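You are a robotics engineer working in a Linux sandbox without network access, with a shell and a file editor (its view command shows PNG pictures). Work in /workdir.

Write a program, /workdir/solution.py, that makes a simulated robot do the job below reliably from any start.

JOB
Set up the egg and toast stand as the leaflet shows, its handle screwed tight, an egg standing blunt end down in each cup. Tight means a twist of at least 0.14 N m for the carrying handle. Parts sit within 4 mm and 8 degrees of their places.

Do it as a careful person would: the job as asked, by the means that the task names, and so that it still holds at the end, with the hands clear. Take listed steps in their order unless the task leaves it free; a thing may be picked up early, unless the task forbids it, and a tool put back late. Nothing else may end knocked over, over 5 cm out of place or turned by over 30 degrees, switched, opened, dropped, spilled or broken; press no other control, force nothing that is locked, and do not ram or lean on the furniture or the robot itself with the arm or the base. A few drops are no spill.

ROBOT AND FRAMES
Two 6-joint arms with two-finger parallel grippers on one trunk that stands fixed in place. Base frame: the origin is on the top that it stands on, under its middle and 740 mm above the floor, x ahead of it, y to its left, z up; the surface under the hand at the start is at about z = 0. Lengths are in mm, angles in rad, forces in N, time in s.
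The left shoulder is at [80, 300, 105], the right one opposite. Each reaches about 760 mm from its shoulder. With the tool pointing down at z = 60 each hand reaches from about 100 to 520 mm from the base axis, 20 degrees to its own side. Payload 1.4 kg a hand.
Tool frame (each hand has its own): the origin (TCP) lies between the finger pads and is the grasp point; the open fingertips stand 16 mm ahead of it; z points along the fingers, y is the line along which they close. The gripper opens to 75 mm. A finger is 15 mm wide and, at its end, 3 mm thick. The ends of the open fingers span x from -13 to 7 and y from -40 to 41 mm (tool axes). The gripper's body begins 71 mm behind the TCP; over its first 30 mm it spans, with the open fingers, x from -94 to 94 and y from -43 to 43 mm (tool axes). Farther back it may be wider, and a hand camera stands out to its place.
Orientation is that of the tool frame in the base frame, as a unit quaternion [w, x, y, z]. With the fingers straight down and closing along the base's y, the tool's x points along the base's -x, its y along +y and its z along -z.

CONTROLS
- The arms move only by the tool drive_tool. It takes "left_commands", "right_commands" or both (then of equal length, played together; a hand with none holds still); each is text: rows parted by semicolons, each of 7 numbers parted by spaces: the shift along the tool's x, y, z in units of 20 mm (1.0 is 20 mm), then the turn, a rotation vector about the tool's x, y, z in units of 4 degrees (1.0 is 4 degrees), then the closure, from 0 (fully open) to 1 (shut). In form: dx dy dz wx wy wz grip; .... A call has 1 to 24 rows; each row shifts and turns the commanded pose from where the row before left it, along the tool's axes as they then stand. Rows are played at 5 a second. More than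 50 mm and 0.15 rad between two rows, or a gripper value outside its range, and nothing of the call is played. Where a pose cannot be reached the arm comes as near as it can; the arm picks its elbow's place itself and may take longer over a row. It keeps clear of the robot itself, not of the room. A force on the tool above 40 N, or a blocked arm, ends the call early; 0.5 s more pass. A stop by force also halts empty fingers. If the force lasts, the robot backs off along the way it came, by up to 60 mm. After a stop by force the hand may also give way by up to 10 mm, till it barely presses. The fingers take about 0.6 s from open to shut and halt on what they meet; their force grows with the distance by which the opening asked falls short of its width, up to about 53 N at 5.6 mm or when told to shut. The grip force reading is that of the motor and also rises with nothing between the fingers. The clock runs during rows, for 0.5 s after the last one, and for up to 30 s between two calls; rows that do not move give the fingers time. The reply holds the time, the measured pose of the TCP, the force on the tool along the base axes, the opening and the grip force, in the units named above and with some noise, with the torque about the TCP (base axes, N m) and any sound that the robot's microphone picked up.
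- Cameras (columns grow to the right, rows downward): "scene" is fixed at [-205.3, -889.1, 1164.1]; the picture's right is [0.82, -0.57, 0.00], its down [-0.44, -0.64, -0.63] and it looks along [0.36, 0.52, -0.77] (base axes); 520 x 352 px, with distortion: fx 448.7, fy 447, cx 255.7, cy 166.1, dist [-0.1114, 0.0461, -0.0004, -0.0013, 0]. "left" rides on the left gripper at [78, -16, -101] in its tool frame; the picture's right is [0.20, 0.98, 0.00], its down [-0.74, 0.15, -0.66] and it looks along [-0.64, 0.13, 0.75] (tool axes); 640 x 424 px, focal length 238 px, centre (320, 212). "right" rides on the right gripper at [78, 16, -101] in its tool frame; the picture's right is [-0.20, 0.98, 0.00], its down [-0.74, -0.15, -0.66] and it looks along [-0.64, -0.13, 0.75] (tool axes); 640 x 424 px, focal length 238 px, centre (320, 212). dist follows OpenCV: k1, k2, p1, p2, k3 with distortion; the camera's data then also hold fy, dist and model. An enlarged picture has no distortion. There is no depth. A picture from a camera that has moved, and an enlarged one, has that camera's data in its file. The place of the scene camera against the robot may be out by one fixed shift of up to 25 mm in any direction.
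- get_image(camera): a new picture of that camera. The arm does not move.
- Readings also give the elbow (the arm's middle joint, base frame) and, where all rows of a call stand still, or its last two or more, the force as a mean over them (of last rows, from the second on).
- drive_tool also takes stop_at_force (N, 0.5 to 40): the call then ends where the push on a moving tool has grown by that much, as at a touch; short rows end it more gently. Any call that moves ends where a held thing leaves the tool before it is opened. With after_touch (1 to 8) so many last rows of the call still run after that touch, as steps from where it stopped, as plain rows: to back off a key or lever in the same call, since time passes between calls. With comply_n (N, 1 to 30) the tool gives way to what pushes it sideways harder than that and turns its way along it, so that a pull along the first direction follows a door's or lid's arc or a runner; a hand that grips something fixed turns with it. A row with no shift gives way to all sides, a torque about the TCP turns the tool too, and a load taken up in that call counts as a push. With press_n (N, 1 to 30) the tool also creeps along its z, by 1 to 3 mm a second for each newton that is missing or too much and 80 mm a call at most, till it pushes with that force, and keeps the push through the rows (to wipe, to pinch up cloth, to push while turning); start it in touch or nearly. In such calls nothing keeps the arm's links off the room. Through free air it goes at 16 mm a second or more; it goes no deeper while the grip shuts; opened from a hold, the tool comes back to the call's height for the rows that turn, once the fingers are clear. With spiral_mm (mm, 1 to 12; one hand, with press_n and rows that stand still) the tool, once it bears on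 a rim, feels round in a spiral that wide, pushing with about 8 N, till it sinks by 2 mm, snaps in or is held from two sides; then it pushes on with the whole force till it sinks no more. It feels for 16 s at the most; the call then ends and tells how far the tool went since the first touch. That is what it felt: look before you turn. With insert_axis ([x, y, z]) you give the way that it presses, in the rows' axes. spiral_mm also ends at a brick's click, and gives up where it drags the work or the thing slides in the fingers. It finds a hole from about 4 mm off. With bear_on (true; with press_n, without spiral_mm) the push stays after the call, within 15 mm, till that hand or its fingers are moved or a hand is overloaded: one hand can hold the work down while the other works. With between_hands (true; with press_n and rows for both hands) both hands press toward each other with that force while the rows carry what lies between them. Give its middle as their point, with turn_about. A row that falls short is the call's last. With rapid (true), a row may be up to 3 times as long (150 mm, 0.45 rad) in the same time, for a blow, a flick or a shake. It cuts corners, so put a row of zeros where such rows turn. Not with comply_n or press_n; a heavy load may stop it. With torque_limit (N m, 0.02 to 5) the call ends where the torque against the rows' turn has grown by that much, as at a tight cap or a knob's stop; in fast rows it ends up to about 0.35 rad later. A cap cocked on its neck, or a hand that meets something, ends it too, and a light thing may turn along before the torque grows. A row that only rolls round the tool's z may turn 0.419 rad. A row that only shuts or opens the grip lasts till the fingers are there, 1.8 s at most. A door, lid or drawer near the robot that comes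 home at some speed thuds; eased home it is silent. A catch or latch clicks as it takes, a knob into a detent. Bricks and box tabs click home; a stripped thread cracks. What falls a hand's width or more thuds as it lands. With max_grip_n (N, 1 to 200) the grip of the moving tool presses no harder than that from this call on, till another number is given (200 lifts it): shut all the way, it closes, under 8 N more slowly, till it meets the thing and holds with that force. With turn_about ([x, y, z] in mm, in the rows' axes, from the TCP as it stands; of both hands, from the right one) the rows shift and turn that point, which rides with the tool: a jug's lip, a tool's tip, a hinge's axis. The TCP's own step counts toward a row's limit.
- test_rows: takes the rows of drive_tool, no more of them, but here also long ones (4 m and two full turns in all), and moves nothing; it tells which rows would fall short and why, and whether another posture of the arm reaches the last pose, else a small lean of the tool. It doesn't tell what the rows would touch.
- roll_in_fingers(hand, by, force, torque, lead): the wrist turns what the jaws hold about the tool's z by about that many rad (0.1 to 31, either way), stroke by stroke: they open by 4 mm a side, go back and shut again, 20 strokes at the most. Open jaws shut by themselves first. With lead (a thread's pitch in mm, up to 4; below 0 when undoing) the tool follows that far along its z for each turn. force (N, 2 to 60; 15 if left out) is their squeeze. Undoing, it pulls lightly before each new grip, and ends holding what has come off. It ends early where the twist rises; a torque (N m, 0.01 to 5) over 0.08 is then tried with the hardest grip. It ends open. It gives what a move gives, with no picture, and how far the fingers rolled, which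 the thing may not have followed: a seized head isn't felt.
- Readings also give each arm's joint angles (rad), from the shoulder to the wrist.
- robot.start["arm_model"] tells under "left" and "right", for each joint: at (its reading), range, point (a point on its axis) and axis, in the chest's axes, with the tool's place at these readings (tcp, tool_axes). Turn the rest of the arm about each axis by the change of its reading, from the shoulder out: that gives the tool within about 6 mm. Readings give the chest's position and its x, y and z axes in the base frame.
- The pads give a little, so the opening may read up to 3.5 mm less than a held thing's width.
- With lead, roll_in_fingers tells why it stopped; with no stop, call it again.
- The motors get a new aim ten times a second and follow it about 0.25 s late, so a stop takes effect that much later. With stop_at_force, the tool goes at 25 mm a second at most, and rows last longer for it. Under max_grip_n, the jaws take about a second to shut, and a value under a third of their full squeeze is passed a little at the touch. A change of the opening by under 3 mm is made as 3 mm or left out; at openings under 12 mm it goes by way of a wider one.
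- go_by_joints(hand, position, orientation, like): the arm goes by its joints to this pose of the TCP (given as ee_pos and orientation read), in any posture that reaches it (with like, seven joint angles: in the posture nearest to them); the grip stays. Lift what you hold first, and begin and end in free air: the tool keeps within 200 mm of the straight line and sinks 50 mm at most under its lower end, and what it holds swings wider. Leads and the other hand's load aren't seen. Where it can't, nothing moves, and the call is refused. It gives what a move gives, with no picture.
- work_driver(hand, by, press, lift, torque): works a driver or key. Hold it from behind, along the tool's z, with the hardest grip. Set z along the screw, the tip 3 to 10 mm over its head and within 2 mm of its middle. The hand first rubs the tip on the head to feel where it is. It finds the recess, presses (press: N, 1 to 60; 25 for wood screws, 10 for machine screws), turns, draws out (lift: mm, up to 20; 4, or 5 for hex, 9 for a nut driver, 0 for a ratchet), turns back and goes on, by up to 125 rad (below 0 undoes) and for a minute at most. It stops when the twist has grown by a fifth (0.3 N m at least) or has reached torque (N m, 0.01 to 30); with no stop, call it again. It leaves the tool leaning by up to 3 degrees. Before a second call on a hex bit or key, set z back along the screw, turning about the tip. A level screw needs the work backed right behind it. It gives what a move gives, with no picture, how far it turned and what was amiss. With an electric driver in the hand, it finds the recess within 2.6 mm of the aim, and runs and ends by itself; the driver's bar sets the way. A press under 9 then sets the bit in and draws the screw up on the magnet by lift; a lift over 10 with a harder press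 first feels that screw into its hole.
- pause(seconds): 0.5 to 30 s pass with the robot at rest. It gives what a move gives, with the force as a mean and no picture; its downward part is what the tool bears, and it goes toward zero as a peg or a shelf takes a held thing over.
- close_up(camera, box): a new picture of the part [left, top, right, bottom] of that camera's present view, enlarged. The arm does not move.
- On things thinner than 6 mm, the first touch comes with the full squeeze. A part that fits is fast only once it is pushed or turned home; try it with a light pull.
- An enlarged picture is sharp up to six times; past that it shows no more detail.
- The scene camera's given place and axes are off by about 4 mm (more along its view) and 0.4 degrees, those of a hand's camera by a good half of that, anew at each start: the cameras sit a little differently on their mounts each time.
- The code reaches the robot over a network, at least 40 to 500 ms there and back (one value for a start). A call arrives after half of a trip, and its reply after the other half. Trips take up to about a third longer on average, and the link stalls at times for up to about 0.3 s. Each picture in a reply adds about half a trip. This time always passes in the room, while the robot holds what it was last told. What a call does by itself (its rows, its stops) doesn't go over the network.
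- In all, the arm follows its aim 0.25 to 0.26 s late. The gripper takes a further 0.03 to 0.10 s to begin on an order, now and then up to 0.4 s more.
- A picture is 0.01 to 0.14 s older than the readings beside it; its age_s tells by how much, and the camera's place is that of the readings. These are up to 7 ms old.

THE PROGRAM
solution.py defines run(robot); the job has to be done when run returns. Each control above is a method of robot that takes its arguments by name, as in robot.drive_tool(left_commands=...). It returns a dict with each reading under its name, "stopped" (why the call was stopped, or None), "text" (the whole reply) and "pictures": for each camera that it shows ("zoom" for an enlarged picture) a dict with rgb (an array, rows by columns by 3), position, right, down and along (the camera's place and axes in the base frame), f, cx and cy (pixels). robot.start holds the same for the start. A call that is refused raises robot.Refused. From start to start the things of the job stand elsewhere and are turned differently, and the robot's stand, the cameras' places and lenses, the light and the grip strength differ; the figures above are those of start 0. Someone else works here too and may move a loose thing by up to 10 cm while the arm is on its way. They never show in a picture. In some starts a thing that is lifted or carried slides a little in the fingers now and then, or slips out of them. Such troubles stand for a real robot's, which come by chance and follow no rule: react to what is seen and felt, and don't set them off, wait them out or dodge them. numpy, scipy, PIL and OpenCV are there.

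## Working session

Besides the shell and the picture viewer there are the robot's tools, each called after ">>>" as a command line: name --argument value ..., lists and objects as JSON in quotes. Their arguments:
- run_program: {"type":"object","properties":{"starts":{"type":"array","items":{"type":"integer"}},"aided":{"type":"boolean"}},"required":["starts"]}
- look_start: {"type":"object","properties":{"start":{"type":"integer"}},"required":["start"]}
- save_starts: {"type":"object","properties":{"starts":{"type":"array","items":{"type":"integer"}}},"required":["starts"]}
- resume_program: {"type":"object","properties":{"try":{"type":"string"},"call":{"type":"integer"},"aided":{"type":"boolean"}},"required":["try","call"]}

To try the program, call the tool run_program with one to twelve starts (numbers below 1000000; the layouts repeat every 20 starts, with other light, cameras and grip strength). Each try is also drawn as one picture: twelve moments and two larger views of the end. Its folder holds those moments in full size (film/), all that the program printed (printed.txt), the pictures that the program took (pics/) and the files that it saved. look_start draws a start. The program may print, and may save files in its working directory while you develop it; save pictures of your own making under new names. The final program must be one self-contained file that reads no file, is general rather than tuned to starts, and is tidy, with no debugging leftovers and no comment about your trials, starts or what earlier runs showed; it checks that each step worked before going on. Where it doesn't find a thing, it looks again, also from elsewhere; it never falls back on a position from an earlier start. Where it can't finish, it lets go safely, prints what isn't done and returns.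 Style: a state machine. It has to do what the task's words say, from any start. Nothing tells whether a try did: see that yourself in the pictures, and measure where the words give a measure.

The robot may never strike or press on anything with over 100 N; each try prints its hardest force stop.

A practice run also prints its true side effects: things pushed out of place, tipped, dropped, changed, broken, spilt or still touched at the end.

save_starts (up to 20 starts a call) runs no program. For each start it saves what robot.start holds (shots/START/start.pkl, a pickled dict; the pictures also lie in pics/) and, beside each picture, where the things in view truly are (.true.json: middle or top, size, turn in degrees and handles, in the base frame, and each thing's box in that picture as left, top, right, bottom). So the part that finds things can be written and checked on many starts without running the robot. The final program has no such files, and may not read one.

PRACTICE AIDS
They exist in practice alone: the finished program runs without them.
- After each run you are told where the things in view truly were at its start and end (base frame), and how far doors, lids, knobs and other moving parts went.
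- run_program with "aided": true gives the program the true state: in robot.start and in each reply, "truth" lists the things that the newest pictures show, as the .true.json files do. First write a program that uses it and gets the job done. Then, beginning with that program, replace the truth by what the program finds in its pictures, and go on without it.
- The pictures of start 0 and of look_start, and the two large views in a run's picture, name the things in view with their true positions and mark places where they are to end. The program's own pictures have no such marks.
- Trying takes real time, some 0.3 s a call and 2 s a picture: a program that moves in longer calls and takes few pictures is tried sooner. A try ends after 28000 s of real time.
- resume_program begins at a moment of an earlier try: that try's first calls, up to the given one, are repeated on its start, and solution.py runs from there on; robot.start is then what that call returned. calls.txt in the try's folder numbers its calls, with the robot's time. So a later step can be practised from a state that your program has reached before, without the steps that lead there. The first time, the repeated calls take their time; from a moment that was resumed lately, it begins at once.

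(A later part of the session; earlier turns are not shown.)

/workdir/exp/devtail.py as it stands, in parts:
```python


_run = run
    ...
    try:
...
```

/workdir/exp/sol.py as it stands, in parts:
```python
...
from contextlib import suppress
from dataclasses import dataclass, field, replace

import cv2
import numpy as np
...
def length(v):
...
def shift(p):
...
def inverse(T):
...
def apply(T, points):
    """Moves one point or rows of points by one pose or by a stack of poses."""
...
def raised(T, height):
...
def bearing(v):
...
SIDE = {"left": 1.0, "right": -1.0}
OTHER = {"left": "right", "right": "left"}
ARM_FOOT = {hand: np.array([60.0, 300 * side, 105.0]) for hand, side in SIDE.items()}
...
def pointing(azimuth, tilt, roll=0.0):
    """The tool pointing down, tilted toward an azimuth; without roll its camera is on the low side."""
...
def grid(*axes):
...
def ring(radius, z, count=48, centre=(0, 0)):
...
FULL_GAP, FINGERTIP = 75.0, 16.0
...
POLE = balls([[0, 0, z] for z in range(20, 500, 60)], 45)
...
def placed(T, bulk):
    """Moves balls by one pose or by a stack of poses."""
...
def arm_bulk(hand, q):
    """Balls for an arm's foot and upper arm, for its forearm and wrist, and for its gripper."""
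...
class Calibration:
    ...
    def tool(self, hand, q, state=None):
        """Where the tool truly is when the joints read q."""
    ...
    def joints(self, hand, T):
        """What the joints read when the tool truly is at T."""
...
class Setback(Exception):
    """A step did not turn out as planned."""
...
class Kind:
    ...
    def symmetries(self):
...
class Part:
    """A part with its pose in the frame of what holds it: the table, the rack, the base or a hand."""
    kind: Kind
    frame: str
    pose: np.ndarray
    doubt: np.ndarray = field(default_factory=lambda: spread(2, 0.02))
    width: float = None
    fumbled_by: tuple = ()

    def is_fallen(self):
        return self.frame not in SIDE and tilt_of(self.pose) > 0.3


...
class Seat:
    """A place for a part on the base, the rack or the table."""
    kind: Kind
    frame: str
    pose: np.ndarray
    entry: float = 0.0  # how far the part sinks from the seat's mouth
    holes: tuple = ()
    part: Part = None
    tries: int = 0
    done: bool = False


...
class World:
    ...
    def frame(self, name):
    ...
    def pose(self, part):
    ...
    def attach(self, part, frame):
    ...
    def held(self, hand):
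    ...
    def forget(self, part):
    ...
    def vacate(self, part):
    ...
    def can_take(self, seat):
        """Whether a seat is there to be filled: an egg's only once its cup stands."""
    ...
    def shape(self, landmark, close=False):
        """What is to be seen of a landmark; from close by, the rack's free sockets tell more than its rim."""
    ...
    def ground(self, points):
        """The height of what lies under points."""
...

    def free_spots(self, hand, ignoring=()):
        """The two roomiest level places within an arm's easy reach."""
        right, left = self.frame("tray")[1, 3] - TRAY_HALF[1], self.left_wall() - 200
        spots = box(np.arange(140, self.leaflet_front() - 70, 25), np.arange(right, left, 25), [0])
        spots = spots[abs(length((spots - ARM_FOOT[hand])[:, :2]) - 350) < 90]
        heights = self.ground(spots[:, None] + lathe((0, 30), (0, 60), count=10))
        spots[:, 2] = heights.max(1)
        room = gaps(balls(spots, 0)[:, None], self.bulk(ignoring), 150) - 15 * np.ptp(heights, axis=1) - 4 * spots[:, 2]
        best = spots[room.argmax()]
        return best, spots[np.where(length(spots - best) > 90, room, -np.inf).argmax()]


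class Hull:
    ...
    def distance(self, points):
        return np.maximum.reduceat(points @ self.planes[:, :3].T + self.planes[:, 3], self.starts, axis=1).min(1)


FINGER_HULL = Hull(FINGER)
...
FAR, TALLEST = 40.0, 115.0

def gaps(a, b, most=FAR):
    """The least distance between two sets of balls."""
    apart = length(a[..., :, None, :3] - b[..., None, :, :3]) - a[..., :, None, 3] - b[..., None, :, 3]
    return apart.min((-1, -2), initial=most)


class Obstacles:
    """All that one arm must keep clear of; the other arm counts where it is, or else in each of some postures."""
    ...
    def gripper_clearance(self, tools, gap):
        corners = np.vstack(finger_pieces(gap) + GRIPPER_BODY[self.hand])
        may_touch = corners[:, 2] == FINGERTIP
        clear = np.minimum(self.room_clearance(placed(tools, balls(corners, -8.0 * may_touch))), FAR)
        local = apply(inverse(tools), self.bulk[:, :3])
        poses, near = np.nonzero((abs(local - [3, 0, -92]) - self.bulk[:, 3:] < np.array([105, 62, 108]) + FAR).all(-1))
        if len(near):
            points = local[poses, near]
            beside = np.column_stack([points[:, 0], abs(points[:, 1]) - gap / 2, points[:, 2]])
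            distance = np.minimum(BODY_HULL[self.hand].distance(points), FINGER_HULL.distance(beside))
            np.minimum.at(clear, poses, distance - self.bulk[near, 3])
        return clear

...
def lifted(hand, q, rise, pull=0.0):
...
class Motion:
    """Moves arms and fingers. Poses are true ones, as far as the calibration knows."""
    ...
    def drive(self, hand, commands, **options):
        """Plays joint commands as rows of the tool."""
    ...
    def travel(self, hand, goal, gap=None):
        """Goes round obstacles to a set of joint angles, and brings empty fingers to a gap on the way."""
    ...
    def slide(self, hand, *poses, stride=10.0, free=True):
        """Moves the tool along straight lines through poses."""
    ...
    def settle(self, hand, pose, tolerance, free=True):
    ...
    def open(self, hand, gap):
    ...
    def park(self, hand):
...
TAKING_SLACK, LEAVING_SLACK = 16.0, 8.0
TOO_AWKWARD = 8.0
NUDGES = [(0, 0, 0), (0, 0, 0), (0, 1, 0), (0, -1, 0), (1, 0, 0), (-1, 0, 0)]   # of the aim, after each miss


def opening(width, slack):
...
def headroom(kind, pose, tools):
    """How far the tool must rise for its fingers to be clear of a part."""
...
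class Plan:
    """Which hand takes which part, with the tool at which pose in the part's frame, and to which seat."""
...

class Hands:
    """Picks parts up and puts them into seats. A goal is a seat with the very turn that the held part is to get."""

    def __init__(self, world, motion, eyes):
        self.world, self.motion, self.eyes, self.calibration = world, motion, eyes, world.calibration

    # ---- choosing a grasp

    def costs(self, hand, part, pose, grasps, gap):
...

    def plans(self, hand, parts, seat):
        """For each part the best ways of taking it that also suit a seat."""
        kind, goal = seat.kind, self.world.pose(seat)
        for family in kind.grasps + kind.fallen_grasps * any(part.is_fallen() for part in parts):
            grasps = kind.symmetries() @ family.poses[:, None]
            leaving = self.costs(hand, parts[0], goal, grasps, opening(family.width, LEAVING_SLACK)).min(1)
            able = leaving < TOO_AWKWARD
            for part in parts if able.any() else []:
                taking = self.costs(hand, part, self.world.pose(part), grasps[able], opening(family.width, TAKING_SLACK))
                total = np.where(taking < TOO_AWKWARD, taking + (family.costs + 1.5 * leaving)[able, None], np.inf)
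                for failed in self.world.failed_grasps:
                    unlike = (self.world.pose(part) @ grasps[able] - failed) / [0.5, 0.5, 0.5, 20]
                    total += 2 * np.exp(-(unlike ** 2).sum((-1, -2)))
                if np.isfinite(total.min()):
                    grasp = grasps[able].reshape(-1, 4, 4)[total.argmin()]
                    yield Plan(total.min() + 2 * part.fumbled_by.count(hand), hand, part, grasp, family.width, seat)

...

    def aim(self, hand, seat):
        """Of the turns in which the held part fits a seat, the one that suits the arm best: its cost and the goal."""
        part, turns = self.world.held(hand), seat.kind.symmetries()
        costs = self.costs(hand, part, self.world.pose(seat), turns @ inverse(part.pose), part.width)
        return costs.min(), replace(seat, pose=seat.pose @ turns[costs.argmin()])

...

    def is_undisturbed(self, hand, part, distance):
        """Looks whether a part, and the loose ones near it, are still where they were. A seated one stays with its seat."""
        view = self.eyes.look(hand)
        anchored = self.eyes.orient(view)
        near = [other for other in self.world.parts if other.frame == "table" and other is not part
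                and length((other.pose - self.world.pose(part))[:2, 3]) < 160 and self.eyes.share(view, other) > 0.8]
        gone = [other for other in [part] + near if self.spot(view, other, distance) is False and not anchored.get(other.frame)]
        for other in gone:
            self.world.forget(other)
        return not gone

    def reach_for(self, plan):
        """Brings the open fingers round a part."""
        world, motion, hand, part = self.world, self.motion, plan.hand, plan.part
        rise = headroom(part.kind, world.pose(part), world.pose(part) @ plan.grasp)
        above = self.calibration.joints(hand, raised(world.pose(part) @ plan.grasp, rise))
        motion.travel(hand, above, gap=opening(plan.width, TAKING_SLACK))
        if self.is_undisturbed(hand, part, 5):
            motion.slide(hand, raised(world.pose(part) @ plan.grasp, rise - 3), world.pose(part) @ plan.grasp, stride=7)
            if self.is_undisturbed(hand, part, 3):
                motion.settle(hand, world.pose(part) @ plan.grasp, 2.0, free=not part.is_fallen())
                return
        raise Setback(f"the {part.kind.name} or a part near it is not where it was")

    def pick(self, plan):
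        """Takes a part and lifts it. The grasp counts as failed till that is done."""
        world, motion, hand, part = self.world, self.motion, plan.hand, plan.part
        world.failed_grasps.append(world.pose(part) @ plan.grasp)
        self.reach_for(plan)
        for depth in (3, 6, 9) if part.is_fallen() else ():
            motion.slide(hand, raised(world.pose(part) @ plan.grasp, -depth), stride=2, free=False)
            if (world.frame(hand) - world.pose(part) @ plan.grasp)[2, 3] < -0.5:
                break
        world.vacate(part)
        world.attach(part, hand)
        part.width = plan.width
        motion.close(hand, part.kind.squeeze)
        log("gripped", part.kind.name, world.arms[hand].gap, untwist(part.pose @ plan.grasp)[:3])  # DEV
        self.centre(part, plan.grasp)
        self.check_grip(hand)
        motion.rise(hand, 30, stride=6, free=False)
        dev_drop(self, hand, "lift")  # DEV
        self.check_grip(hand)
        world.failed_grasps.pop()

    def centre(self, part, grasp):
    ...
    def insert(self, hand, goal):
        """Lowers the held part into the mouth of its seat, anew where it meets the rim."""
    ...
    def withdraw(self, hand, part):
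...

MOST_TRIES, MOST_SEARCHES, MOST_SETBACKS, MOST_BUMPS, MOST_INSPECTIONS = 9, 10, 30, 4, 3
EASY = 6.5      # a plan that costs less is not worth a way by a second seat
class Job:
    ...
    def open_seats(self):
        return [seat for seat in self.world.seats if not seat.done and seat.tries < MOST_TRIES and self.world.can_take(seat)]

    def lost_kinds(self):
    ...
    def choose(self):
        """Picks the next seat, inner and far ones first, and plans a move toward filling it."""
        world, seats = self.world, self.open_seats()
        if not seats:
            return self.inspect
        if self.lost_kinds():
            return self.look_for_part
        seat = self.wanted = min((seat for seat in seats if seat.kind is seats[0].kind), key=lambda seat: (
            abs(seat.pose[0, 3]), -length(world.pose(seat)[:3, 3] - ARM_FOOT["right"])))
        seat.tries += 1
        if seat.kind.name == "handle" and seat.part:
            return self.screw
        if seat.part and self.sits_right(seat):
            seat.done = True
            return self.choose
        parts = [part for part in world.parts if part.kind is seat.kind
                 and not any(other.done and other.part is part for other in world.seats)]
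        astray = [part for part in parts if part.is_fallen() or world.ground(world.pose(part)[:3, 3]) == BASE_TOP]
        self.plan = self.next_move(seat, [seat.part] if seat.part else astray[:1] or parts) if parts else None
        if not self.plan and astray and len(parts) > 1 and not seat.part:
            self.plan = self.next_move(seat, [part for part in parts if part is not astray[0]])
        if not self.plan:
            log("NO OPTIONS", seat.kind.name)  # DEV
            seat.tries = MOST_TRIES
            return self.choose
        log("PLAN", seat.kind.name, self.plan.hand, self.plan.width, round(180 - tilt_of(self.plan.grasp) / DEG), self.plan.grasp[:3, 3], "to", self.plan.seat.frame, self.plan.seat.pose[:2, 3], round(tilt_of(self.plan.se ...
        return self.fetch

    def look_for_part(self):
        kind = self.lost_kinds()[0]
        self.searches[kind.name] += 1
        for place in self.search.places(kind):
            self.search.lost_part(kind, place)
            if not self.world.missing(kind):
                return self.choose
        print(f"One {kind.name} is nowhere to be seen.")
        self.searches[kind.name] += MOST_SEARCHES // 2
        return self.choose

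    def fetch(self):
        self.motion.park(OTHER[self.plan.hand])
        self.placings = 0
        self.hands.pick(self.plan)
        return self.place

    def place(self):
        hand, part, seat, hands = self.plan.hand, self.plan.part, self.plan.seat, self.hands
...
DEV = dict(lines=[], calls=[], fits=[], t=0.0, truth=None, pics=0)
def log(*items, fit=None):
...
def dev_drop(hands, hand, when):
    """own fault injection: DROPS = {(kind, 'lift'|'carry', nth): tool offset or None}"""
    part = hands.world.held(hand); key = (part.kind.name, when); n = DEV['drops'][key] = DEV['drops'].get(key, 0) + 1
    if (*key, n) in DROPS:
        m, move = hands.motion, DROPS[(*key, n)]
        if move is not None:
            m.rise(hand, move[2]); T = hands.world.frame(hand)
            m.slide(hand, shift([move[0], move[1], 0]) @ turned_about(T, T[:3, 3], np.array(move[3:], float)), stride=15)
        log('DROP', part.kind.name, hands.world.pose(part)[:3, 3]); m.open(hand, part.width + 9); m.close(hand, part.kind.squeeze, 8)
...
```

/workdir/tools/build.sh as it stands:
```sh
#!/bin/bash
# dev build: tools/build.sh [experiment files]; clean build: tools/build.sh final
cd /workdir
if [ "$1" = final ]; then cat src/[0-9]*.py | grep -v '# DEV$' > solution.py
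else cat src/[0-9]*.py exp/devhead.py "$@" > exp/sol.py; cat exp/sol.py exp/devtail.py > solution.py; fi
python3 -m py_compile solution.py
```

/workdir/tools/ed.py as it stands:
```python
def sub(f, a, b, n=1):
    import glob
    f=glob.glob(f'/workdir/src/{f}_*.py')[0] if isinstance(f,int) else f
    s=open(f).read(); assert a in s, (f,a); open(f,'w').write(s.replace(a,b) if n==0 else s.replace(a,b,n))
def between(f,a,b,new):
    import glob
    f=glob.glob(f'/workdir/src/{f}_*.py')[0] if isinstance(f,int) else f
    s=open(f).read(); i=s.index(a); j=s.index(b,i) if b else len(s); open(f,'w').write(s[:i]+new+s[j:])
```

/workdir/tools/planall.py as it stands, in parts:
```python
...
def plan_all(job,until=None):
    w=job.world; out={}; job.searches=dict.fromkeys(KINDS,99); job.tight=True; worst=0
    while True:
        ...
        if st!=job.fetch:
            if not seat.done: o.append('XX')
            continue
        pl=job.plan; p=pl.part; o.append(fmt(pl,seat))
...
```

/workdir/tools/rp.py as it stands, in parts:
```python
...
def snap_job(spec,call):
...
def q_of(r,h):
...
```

View /workdir/runs/027_start107/film.png

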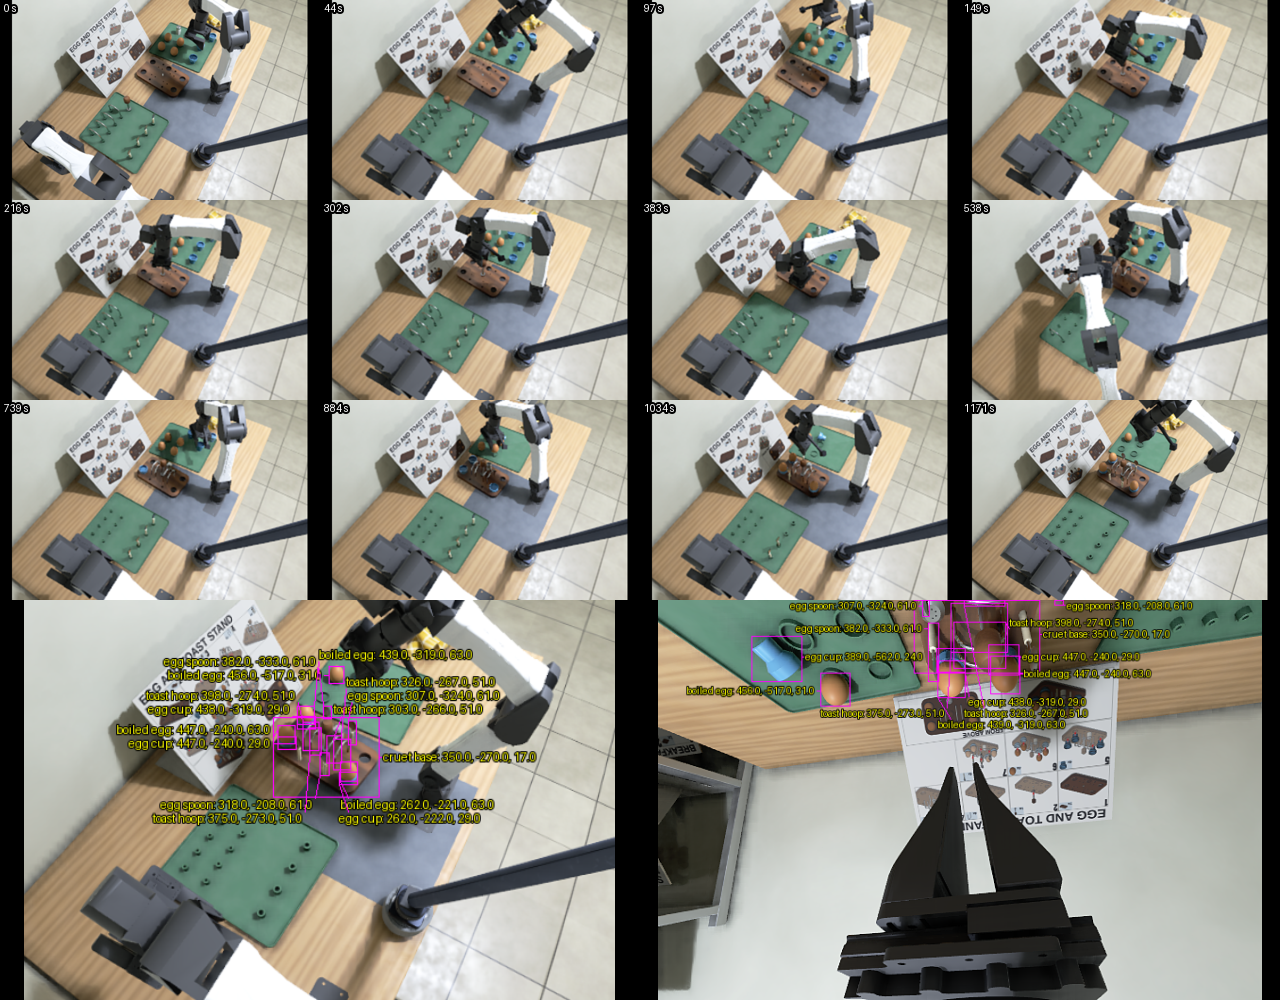

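```bash
cd /workdir && awk '$1>=640 && $1<=690' runs/027_start117/log.txt | grep -v "sight\|fallen?\|==\|refit [ehc]\|refit salt" | cut -c1-150 | head -32; echo; awk '$1>=484 && $1<=512' runs/027_start119/log.txt | grep -v "sight\|fallen?\|==\|lined\|refit" | cut -c1-150 | head; cat tools/planfallen.py | cut -c1-240
```

```text
640 944s refit spoon rack [0.48 -0.45 -0.65] [-28.1 -21.1 4.3] [0.70] [60] sd [1.62 0.22 0.97] #382
642 946s refit spoon rack [5.8 -0.1 -0.1] [-18.7 26.1 -22.1] [0.92] [61] sd [1.80 0.19 0.91] #384
646 955s gripped spoon 0.00 [8.6 11.0 26.0]
646 955s SETBACK the spoon is not in the fingers as it should be
647 958s LOST spoon [260.9 163.8 5.0]
656 977s refit spoon base [0.00 0.00 0.00] [0.00 0.00 0.00] [0.00 0.00 0.00] [0, 0, 0] sd [1.2 1.2 3.0] #389
656 977s refit spoon rack [0.00 0.00 0.00] [0.00 0.00 0.00] [0.00 0.00 0.00] [0, 0, 0] sd [1.2 1.2 3.0] #390
656 977s refit spoon rack [0.63 0.56 -0.99] [-67.4 -7.5 5.4] [0.30 0.46 0.00] [20, 41, 0] sd [0.55 0.58 2.55] #391
656 977s refit spoon rack [0.67 0.59 -1.13] [-65.8 -8.5 0.1] [0.30 0.56] [20, 41] sd [0.54 0.57 2.58] #392
656 977s refit spoon rack [1.12 -1.33 0.92] [-45.5 86.1 -35.0] [0.58 0.79 0.00] [53, 56, 0] sd [0.71 0.38 0.41] #393
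656 977s PLAN spoon right 4.00 35 [-2.9 0.0 92.1] to base [38.0 -59.0] 0 False 5.24
659 985s refit spoon rack [0.12 0.61 -0.08] [-3.9 1.2 4.1] [0.84] [76] sd [1.53 0.24 0.83] #395
661 987s refit spoon rack [-0.03 -2.24 -0.32] [-2.32 1.49 -2.70] [0.88] [88] sd [1.40 0.21 0.59] #397
665 993s gripped spoon 3.90 [-3.3 -0.6 -0.8]
667 995s refit spoon right [3.7 0.3 0.3] [15.3 -7.8 0.6] [0.97] [62] sd [0.72 0.14 0.74] #398
667 995s tight route right 2.85 2.85 15.50
670 1000s refit spoon right [-2.59 0.16 2.61] [-3.2 -34.5 -0.1] [0.97 0.97] [62, 67] sd [0.13 0.06 0.12] #401
673 1002s refit spoon right [0.05 -0.04 0.01] [-1.1 -3.3 -0.0] [0.94 0.97] [62, 68] sd [0.14 0.06 0.12] #404
674 1005s   lined [1.0 4.0 15.8] [9.1 -6.7 -2.5]
676 1007s   lined [-3.8 0.6 17.0] [0.9 5.0 -11.1]
678 1010s   lined [-4.7 -0.0 18.5] [-1.3 2.1 -14.4]
678 1010s SETBACK something is in the way of the spoon
683 1015s refit spoon right [-0.01 0.01 0.02] [0.10 0.14 0.00] [0.87] [62] sd [0.13 0.06 0.12] #409
686 1017s refit spoon right [-0.15 -0.02 0.13] [-0.69 -0.31 -0.01] [0.92 0.99] [62, 69] sd [0.14 0.06 0.13] #412
687 1020s   lined [-1.3 0.8 18.0] [1.6 -0.2 -6.4]
689 1022s   lined [-1.0 -0.8 20.8] [-2.16 0.39 -2.66]

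484 790s FALLEN egg [328.8 -479.9 30.4] 44.13 169.92 [1.00 1.00 1.00] #326
484 790s PLAN egg right 40.50 0 [0.0 0.0 33.0] to base [93.0 40.0] 0 False 7.91
493 811s gripped egg 40.50 [-3.3 -0.2 -1.7]
507 830s hover [-1.0 -1.0 17.0] [-4.2 5.3 1.0]
import sys; sys.path[:0]=['/workdir/tools']
from tw import *
import planall
def cases(seed,name,layouts=5,each=4):
    rng=np.random.default_rng(seed)
    for s in rng.choice([0,1,2,5,6,7,8,9,10,11,12,13,15,16,17,18,19],layouts,replace=False):
        job=truth_job(s); w=job.world; planall.plan_all(job,lambda seat:seat.kind.name==name); seat=job.wanted; p=job.plan.part; k=p.kind; a,b=w.pose(p)[:3,3],w.pose(seat)[:3,3]
        for n in range(each):
            w.vacate(p); w.parts.remove(p)
            while True:
                xy=a+(b-a)*rng.uniform(-.1,1.1)+rng.normal(size=3)*60; T=standing(*xy[:2],float(w.ground(xy)),rng.uniform(0,7))@resting(k.shape,X,k.falls[0]); B=placed(T,k.shape.bulk)
                if np.ptp(w.ground(B[:,:3]))<5 and gaps(B,w.bulk())>0 and B[:,0].max()<w.leaflet_front(): break
            p.frame,p.pose='table',T; w.parts.append(p); yield s,job,seat,p
if __name__=='__main__':
  for name in sys.argv[2:]:
    res=[]; worst=0
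    for s,job,seat,p in cases(int(sys.argv[1]),name):
        w=job.world; o=[]; T=p.pose
        for step in range(4):
            t=time.time(); pl=job.next_move(seat,[p]); worst=max(worst,time.time()-t)
            if not pl: o.append('XX(%d: %.0f %.0f %.0f gap %.0f)'%(s,*apply(T,p.kind.shape.middle)[:2],bearing(T[:3,2])/DEG,gaps(placed(T,p.kind.shape.bulk),w.bulk([p])))); break
            o.append(planall.fmt(pl,seat).split(':')[0]+('/%.0f'%pl.width if not step else '')); w.vacate(p); p.frame,p.pose=pl.seat.frame,pl.seat.pose
            if pl.seat is seat: break
            w.occupy(p)
        res.append('>'.join(o))
    print(name,' '.join(res),'%.0fs'%worst,flush=True)
```

```bash
cd /workdir && cat > tools/clr.py <<'E'
# tools/clr.py run:start snapcall hand c0 c1 : clearances per call
from rp import *
import sol
from sol import *
job,st=snap_job(sys.argv[1],int(sys.argv[2])); w=job.world; calls=job.robot.calls; h=sys.argv[3]
for c in range(int(sys.argv[4]),int(sys.argv[5])+1):
    n,k,r=calls[c-1]
    if isinstance(r,str) or r['pictures']: continue
    q=q_of(r,h); out=[]; T=w.calibration.tool(h,q[None])
    for p in w.parts:
        if p.frame not in SIDE:
            o=Obstacles(w,h); o.bulk=placed(w.pose(p),p.kind.shape.bulk); o.room_clearance=lambda b:np.full(len(b),99.); out.append((int(o.gripper_clearance(T,r[h+'_finger_gap'])[0]),p.kind.name))
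    A=arm_bulk(h,q); B=np.vstack(arm_bulk(OTHER[h],q_of(r,OTHER[h]))); o=Obstacles(w,h)
    print(c,[x[0] for x in k if 'comm' in x],q.round(2).tolist(),T[0,:3,3].round(1).tolist(),'F',r[h+'_force'],'gap',r[h+'_finger_gap'],sorted(out)[:2],'pole',[round(gaps(a,POLE,99)) for a in A],'other',[round(gaps(a,B,99)) for a in A],'self',round(gaps(A[0],A[2],99)))
E
OMP_NUM_THREADS=1 python3 tools/clr.py 27:117 637 right 637 646 | cut -c1-260;  OMP_NUM_THREADS=1 python3 tools/clr.py 27:117 667 right 666 680 | cut -c1-260; python3 tools/fits.py 27:117 3 500 382f 384f 397f 404f
```

```text
637 ['l'] [-0.13, -1.27, 2.5, 1.0, -0.46, 0.72] [200.2, -217.1, 156.6] F [0.5, 0.1, 1.2] gap 11.8 [(40, 'cup'), (40, 'cup')] pole [99, 99, 99] other [99, 99, 99] self 32
638 ['l'] [-0.12, -1.27, 2.5, 1.0, -0.46, 0.72] [200.2, -217.1, 156.6] F [-0.3, -0.8, 0.5] gap 11.8 [(40, 'cup'), (40, 'cup')] pole [99, 99, 99] other [99, 99, 99] self 32
639 ['r'] [1.16, 0.74, 0.81, 1.16, -0.1, -0.19] [262.4, 154.1, 128.3] F [-1.9, -6.5, -1.6] gap 19.8 [(1, 'spoon'), (40, 'cup')] pole [91, 88, 99] other [99, 97, 99] self 99
641 ['r'] [1.18, 0.59, 1.08, 0.92, -0.05, -0.19] [259.6, 157.7, 128.2] F [2.2, 1.2, 10.6] gap 19.7 [(2, 'spoon'), (40, 'cup')] pole [97, 84, 99] other [99, 99, 99] self 99
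643 ['r'] [1.2, 0.65, 0.97, 1.01, 0.0, -0.18] [261.2, 159.7, 127.9] F [-0.2, -6.8, 6.8] gap 19.6 [(0, 'spoon'), (40, 'cup')] pole [89, 79, 99] other [99, 99, 99] self 99
644 ['r'] [1.2, 0.65, 0.97, 1.0, 0.0, -0.17] [261.0, 161.1, 127.9] F [1.4, -3.5, 12.6] gap 19.5 [(0, 'spoon'), (40, 'cup')] pole [89, 79, 99] other [99, 98, 99] self 99
645 ['r'] [1.2, 0.65, 0.97, 1.0, -0.0, -0.17] [260.6, 161.5, 127.4] F [-1.2, -11.2, 11.0] gap 19.6 [(1, 'spoon'), (40, 'cup')] pole [89, 79, 99] other [99, 98, 99] self 99
646 ['r'] [1.2, 0.65, 0.97, 1.01, -0.02, -0.17] [255.0, 161.2, 128.0] F [-2.2, -2.6, 3.4] gap 0.0 [(0, 'spoon'), (40, 'cup')] pole [88, 78, 99] other [99, 98, 99] self 99
666 ['r'] [1.2, 0.62, 1.06, 0.91, -0.04, -0.15] [255.1, 163.2, 115.6] F [-1.9, -3.3, -0.5] gap 3.9 [(40, 'cup'), (40, 'cup')] pole [92, 79, 99] other [99, 99, 99] self 99
668 ['r'] [-0.01, -0.01, 1.83, 1.32, -0.6, -1.61] [336.6, -244.8, 127.2] F [-2.0, 1.5, -1.0] gap 3.9 [(28, 'hoop'), (32, 'hoop')] pole [99, 99, 99] other [99, 99, 99] self 99
671 ['r'] [0.04, -0.01, 1.83, 1.29, -0.54, -1.57] [337.9, -238.9, 123.1] F [-0.6, -0.5, -0.8] gap 3.9 [(26, 'hoop'), (29, 'hoop')] pole [99, 99, 99] other [99, 99, 99] self 99
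674 ['r'] [0.04, -0.01, 1.89, 1.25, -0.54, -1.57] [333.3, -239.9, 108.1] F [0.1, -1.3, 0.8] gap 3.9 [(28, 'hoop'), (30, 'hoop')] pole [99, 99, 99] other [99, 99, 99] self 99
675 ['r'] [0.05, -0.01, 1.86, 1.27, -0.54, -1.58] [335.6, -238.6, 115.1] F [-2.2, -0.1, -1.0] gap 3.9 [(27, 'hoop'), (29, 'hoop')] pole [99, 99, 99] other [99, 99, 99] self 99
676 ['r'] [0.04, -0.01, 1.88, 1.24, -0.53, -1.57] [336.2, -243.7, 109.5] F [1.7, 0.8, 0.4] gap 3.9 [(26, 'hoop'), (28, 'hoop')] pole [99, 99, 99] other [99, 99, 99] self 99
677 ['r'] [0.05, -0.01, 1.86, 1.26, -0.55, -1.57] [336.5, -236.8, 115.8] F [-2.0, -0.3, -2.2] gap 3.9 [(25, 'hoop'), (27, 'hoop')] pole [99, 99, 99] other [99, 99, 99] self 99
678 ['r'] [0.03, -0.01, 1.88, 1.25, -0.53, -1.58] [336.8, -244.9, 111.0] F [-0.2, 0.0, 0.4] gap 3.9 [(26, 'hoop'), (28, 'hoop')] pole [99, 99, 99] other [99, 99, 99] self 99
679 ['r'] [0.03, -0.01, 1.88, 1.25, -0.53, -1.58] [336.5, -244.0, 111.3] F [2.0, -0.9, 0.3] gap 3.9 [(26, 'hoop'), (28, 'hoop')] pole [99, 99, 99] other [99, 99, 99] self 99
680 ['r'] [0.03, -0.02, 1.75, 1.38, -0.53, -1.58] [335.9, -244.2, 146.1] F [-4.7, 0.9, -2.9] gap 3.9 [(37, 'hoop'), (40, 'cup')] pole [99, 99, 99] other [99, 99, 99] self 99
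```

View /workdir/v/a.png

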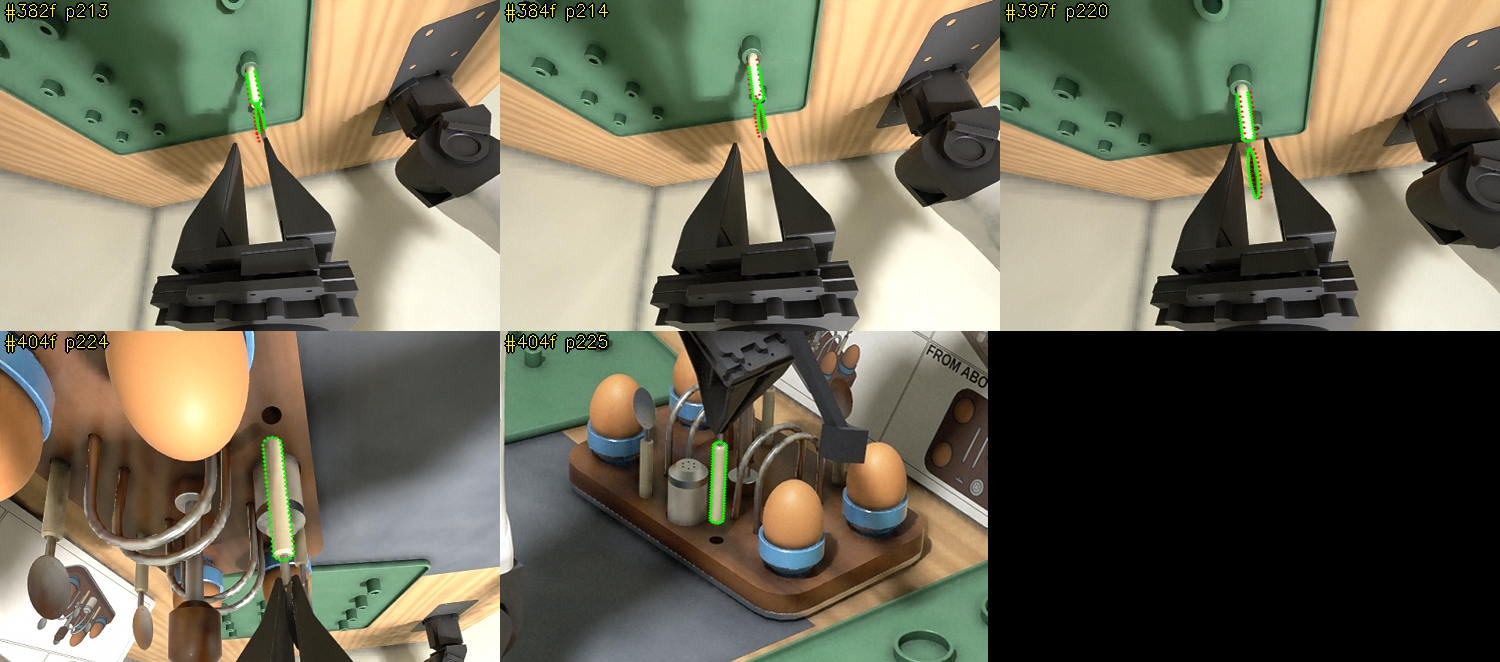

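```bash
cd /workdir && cat > /tmp/e.py <<'E'
import sys; sys.path.insert(0,'/workdir/tools')
from ed import *
sub(8,'''TOO_AWKWARD = 8.0
''','''TOO_AWKWARD = 8.0
SHOVE = 42.0
''')
sub(8,'''    width: float
    seat: Seat
''','''    width: float
    seat: Seat
    slack: float = TAKING_SLACK
''')
between(8,'''    def plans(self, hand, parts, seat):''','''    def aim(self''','''    def reluctance(self, hand, part, grasps):
        """The extra cost of grasps for a hand that has fumbled the part, and for being like one that failed."""
        unlike = [(self.world.pose(part) @ grasps - failed) / [0.5, 0.5, 0.5, 20] for failed in self.world.failed_grasps]
        return 2 * (part.fumbled_by.count(hand) + sum(np.exp(-(d ** 2).sum((-1, -2))) for d in unlike))

    def plans(self, hand, parts, seat):
        """For each part the best ways of taking it that also suit a seat. One that hems in a fallen part is preferred."""
        kind, goal, fallen = seat.kind, self.world.pose(seat), any(part.is_fallen() for part in parts)
        for family in kind.grasps + kind.fallen_grasps * fallen:
            grasps = kind.symmetries() @ family.poses[:, None]
            leaving = self.costs(hand, parts[0], goal, grasps, opening(family.width, LEAVING_SLACK)).min(1)
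            able = leaving < TOO_AWKWARD
            grasps, onward = grasps[able], (family.costs + 1.5 * leaving)[able, None]
            for part, slack in product(parts if able.any() else [], [TAKING_SLACK] + [LEAVING_SLACK] * fallen):
                taking = self.costs(hand, part, self.world.pose(part), grasps, opening(family.width, slack))
                total = np.where(taking < TOO_AWKWARD, taking + onward + self.reluctance(hand, part, grasps), np.inf)
                cost = total.min() + (TAKING_SLACK - slack) / 5 - 3 * self.world.hems_in(part)
                if np.isfinite(cost):
                    yield Plan(cost, hand, part, grasps.reshape(-1, 4, 4)[total.argmin()], family.width, seat, slack)

    def shoves(self, hand, part):
        """Plans for pushing a fallen part, with the fingers shut, to where it has more room on the same surface."""
        world, pose = self.world, self.world.pose(part)
        bulk = placed(pose, part.kind.shape.bulk)
        tip = np.r_[apply(pose, part.kind.shape.middle)[:2], world.ground(bulk[:, :3]).max() + 3]
        tilts, rolls = grid((0.05, 0.3, 0.55), np.linspace(-1.6, 1.6, 9))
        tools = shift(tip) @ pointing(bearing(tip - ARM_FOOT[hand]), tilts, rolls) @ shift(-FINGERTIP * Z)
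        for step in ring(SHOVE, 0, 16):
            way = shift(np.linspace(0, step, 5))
            room, levels = gaps(placed(way, bulk), world.bulk([part])), world.ground(apply(way, bulk[:, :3]))
            if room.min() > min(room[0], 0) - 3 and np.isin(levels, levels[0]).all():
                nearing = shift(np.linspace(-2.5 * step, step, 50))[:, None] @ tools
                touching = (finger_distance(apply(inverse(nearing), bulk[:, :3]), 0) < bulk[:, 3] + 2).any(-1)
                starts = nearing[touching.argmax(0) - 1, np.arange(len(tools))]
                costs = self.costs(hand, part, pose, inverse(pose) @ way[:, None] @ starts, 0).max(0)
                costs = np.where(touching.any(0), costs + self.reluctance(hand, part, inverse(pose) @ starts), np.inf)
                remote = abs(length((tip + step - ARM_FOOT[hand])[:2]) - 320)
                if np.isfinite(costs.min()):
                    yield Plan(costs.min() - room[-1] / 4 + remote / 25, hand, part, inverse(pose) @ starts[costs.argmin()],
                               0, Seat(part.kind, "table", shift(step) @ pose), slack=1)

    def best_plan(self, parts, seat):
        return cheapest(plan for hand in SIDE for plan in self.plans(hand, parts, seat))

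    def best_shove(self, parts):
        return cheapest(plan for hand, part in product(SIDE, parts) if part.is_fallen() for plan in self.shoves(hand, part))

''')
sub(8,'''class Hands:''','''def cheapest(plans):
    return min(plans, key=lambda plan: plan.cost, default=None)


class Hands:''')
between(8,'''    def reach_for(self, plan):''','''        world.vacate(part)
        world.attach(part, hand)''','''    def reach_for(self, plan):
        """Brings the fingers down to a part."""
        world, motion, hand, part = self.world, self.motion, plan.hand, plan.part
        rise = headroom(part.kind, world.pose(part), world.pose(part) @ plan.grasp)
        above = self.calibration.joints(hand, raised(world.pose(part) @ plan.grasp, rise))
        motion.travel(hand, lifted(hand, above, 12), gap=opening(plan.width, plan.slack))
        self.check_undisturbed(hand, part, 5)
        motion.slide(hand, raised(world.pose(part) @ plan.grasp, rise), world.pose(part) @ plan.grasp, stride=7)
        if (world.frame(hand) - world.pose(part) @ plan.grasp)[2, 3] > 14:
            raise Setback(f"the fingers do not get down to the {part.kind.name}")
        self.check_undisturbed(hand, part, 3)
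        motion.settle(hand, world.pose(part) @ plan.grasp, 2.0, free=not part.is_fallen())
        for depth in (3, 6, 9) if part.is_fallen() else ():
            motion.slide(hand, raised(world.pose(part) @ plan.grasp, -depth), stride=2, free=False)
            if (world.frame(hand) - world.pose(part) @ plan.grasp)[2, 3] < -0.5:
                break

    def shove(self, plan):
        """Pushes a part along the surface. As it may roll, it has to be looked for afterward."""
        world, hand, part = self.world, plan.hand, plan.part
        world.failed_grasps.append(world.pose(part) @ plan.grasp)
        self.reach_for(plan)
        start, end = world.frame(hand), world.pose(plan.seat) @ plan.grasp
        self.motion.slide(hand, end, shift(0.12 * (start - end)[:3, 3]) @ end, stride=3, free=False)
        part.frame, part.pose = plan.seat.frame, plan.seat.pose
        self.withdraw(hand, part)
        world.forget(part)

    def pick(self, plan):
        """Takes a part and lifts it. The grasp counts as failed till that is done."""
        world, motion, hand, part = self.world, self.motion, plan.hand, plan.part
        world.failed_grasps.append(world.pose(part) @ plan.grasp)
        self.reach_for(plan)
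''')
sub(8,"    def is_undisturbed(self","    def check_undisturbed(self")
sub(8,'''            self.world.forget(other)
        return not gone
''','''            self.world.forget(other)
        if gone:
            raise Setback(f"the {gone[0].kind.name} is not where it was")
''')
sub(5,'''        return np.maximum.reduceat(points @ self.planes[:, :3].T + self.planes[:, 3], self.starts, axis=1).min(1)''','''        return np.maximum.reduceat(points @ self.planes[:, :3].T + self.planes[:, 3], self.starts, axis=-1).min(-1)''')
sub(5,'''def gaps(a, b, most=FAR):''','''def finger_distance(points, gap):
    """How far points in the tool's frame are from the fingers."""
    return FINGER_HULL.distance(np.stack([points[..., 0], abs(points[..., 1]) - gap / 2, points[..., 2]], -1))


def gaps(a, b, most=FAR):''')
sub(5,'''            beside = np.column_stack([points[:, 0], abs(points[:, 1]) - gap / 2, points[:, 2]])
''','')
sub(5,"FINGER_HULL.distance(beside))","finger_distance(points, gap))")
sub(5,'''    def free_spots(self''','''    def hems_in(self, part):
        """Whether a standing part is close by a fallen one."""
        return not part.is_fallen() and any(other.is_fallen() and length((self.pose(other) - self.pose(part))[:2, 3]) < 75
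                                            for other in self.parts)

    def free_spots(self''')
sub(5,'''    tries: int = 0
''','''    tries: int = 0
    put_off: bool = False
''')
sub(1,"from dataclasses import dataclass, field, replace\n","from dataclasses import dataclass, field, replace\nfrom itertools import product\n")
sub(9,'''        return [seat for seat in self.world.seats if not seat.done and seat.tries < MOST_TRIES and self.world.can_take(seat)]''','''        return [seat for seat in self.world.seats
                if not seat.done and not seat.put_off and seat.tries < MOST_TRIES and self.world.can_take(seat)]''')
between(9,'''        if not self.plan:
            log("NO OPTIONS"''','''        log("PLAN", seat''','''        if not self.plan:
            self.plan = self.hands.best_shove(parts)
            log("NO OPTIONS", seat.kind.name, self.plan and (self.plan.hand, round(self.plan.cost, 1), (self.plan.seat.pose - world.pose(self.plan.part))[:2, 3].round().tolist()))  # DEV
            return self.shove if self.plan else self.put_off
''')
sub(9,'''    def look_for_part(self):''','''    def shove(self):
        self.motion.park(OTHER[self.plan.hand])
        self.hands.shove(self.plan)
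        return self.choose

    def put_off(self):
        """Leaves a seat till another part has been moved, which may make room for the fingers."""
        self.wanted.put_off = True
        self.wanted.tries -= 1
        return self.choose

    def look_for_part(self):''')
sub(9,'''        self.placings = 0
        self.hands.pick(self.plan)
''','''        self.placings = 0
        self.hands.pick(self.plan)
        for seat in self.world.seats:
            seat.put_off = False
''')
sub(9,"= 9, 10, 30, 4, 3","= 12, 16, 40, 4, 3")
sub('/workdir/exp/devhead.py',"        if move is not None:\n","        if isinstance(move, float): DEV['armed'] = move; return\n        if move is not None:\n")
open('/workdir/exp/devhead.py','a').write('''
_follow = Motion.follow
def _follow_new(self, hand, path, free=True):
    part = self.world.held(hand)
    if 'armed' in DEV and len(path) > 6 and part:
        _follow(self, hand, path[:max(1, int(DEV.pop('armed') * len(path)))]); log('DROP', part.kind.name, self.world.pose(part)[:3, 3])
        self.open(hand, part.width + 9); self.drive(hand, [self.world.arms[hand].told] * 3); raise Setback('own drop')
    _follow(self, hand, path, free)
Motion.follow = _follow_new
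''')
sub('/workdir/tools/planall.py',"            if not seat.done: o.append('XX')\n","            if not seat.done: o.append('XX'); seat.tries=99\n")
E
python3 /tmp/e.py; sed -n 1,40p src/1_geometry.py | head -24; grep -n "^def apply" -A5 src/1_geometry.py; tools/build.sh; cat > /tmp/r4.py <<'E'
import sys; sys.path.insert(0,'/workdir/tools')
from rp import *
import sol
from sol import *
job,st=snap_job('27:107',500); w=job.world
t=time.time(); print(job.choose().__name__,time.time()-t,sol.DEV['lines'][-1])
p=[p for p in w.parts if p.is_fallen()][0]
t=time.time()
for pl in job.hands.shoves('right',p): print(round(pl.cost,1),(pl.seat.pose-p.pose)[:2,3],(p.pose@pl.grasp)[:3,3])
print(time.time()-t)
E
OMP_NUM_THREADS=1 python3 /tmp/r4.py
```

```text
"""Sets up the egg and toast stand in the leaflet's order: handle, hoops, salt pot, cups, eggs, spoons.

Lengths are in mm and angles in rad. Poses are 4x4 matrices in the robot's base frame.
"""
import copy
import math
from contextlib import suppress
from dataclasses import dataclass, field, replace
from itertools import product

import cv2
import numpy as np
from scipy import ndimage
from scipy.spatial import ConvexHull, KDTree
from scipy.spatial.transform import Rotation

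# ---------------------------------------------------------------- poses

DEG = math.pi / 180
X, Y, Z = np.eye(3)


def unit(v):
    return v / np.maximum(np.linalg.norm(v, axis=-1, keepdims=True), 1e-9)
53:def apply(T, points):
54-    """Moves one point or rows of points by one pose or by a stack of poses."""
55-    points = np.asarray(points, float)
56-    if points.ndim == 1:
57-        return T[..., :3, :3] @ points + T[..., :3, 3]
58-    return points @ np.swapaxes(T[..., :3, :3], -1, -2) + T[..., None, :3, 3]
shove 8.697402715682983 0 0s NO OPTIONS cup ('right', np.float64(2.1), [-30.0, -30.0])
7.4 [42.  0.] [ 339. -562.   23.]
2.8 [-38.8 -16.1] [ 345.3 -573.3   20.6]
2.1 [-29.7 -29.7] [ 419.7 -532.3   23. ]
5.9 [ 38.8 -16.1] [ 356.8 -548.2   23. ]
0.7116467952728271
```

```bash
cd /workdir && cat > /tmp/e.py <<'E'
import sys; sys.path.insert(0,'/workdir/tools')
from ed import *
between(8,'''                touching = (finger_distance''','''                remote =''','''                touch = (finger_distance(apply(inverse(nearing), bulk[:, :3]), 0) < bulk[:, 3] + 2).any(-1).argmax(0)
                starts = nearing[touch - 1, np.arange(len(tools))]
                costs = self.costs(hand, part, pose, inverse(pose) @ way[:, None] @ starts, 0).max(0)
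                costs = np.where(touch > 0, costs + self.reluctance(hand, part, inverse(pose) @ starts), np.inf)
''')
E
python3 /tmp/e.py; cat > exp/d4.py <<'E'
_dev_begin = dev_begin
def dev_begin(job):
    rng = np.random.default_rng(int(job.robot.start['pictures']['scene']['rgb'].sum()) % 1000003)
    for k in ('hoop', 'cup', 'egg', 'spoon'): DROPS[(k, 'lift', int(rng.integers(1, 5)))] = float(rng.uniform(0.1, 0.85))
    DROPS[(('handle', 'salt pot')[rng.integers(2)], 'lift', 1)] = float(rng.uniform(0.1, 0.85))
    return _dev_begin(job)
E
tools/build.sh exp/d4.py; python3 tools/lint.py; cat tools/sum.py | cut -c1-260
```

```text
unused: ['force']
unused local contact {'tilt'}
attr? outline mean 227
2335 lines; longest 142
# compact summary of runs: tools/sum.py 17 [start]
import sys,glob,re
for d in sorted(glob.glob('/workdir/runs/%03d_start%s'%(int(sys.argv[1]),sys.argv[2] if sys.argv[2:] else '*'))):
    print(d.split('/')[-1]); fin=[]; out=[]
    for l in open(d+'/log.txt'):
        p=l.replace('[',' ').replace(']',' ').split()
        if len(p)<3 or not p[0].isdigit():
            out.append('\n  '+l.rstrip()[:150]); continue
        k=p[2]
        if k=='==': state=p[3]
        if k=='!' and 'stopped' not in l and 'stops so far' in l: continue
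        if k=='SEATED' and state=='inspect':
            v=list(map(float,p[-5:])); fin.append(((v[0]**2+v[1]**2)**.5,v[2],v[3],v[4])); continue
        if k=='FINAL' and fin: l=l.rstrip()+' worst %.1f %.1f %.0f %.0f'%tuple(map(max,zip(*fin))); fin=[]
        if k=='PLAN':
            p=l.replace('salt pot','salt').split(); out.append(' | %s %s %s%s%s%s'%(p[0],p[3],p[4][0].upper(),'w'*(float(p[5])>60),p[6],'*'*(' True ' in l)))
            out.append(' ')
        elif k=='lined': out.append('.')
        elif k=='hover': out.append('h')
        elif k=='tap': out.append('T')
        elif k=='watch': out.append('W' if p[3]!='None' else 'w')
        elif k=='stroke': out.append('s'); last=p[-2:]
        elif k=='SEATED':
            v=list(map(float,p[-5:])); out.append(' %s%s %.1f,%.1f,%.0f°'%('(%s)'%','.join(last) if p[3]=='handle' else '','' if p[-6]=='True' else p[-6],(v[0]**2+v[1]**2)**.5,v[2],v[3]))
        elif k in('SETBACK','NO','REFUSED','real','!','Traceback','LOST','FINAL','FALLEN','DROP'): out.append('\n  '+l.rstrip()[:150]+'\n  ')
    t=re.sub(r'\n\s*\n','\n',''.join(out)).rstrip(); print(t if len(t)<4200 else t[:3900]+' ...'+t[-200:])
```

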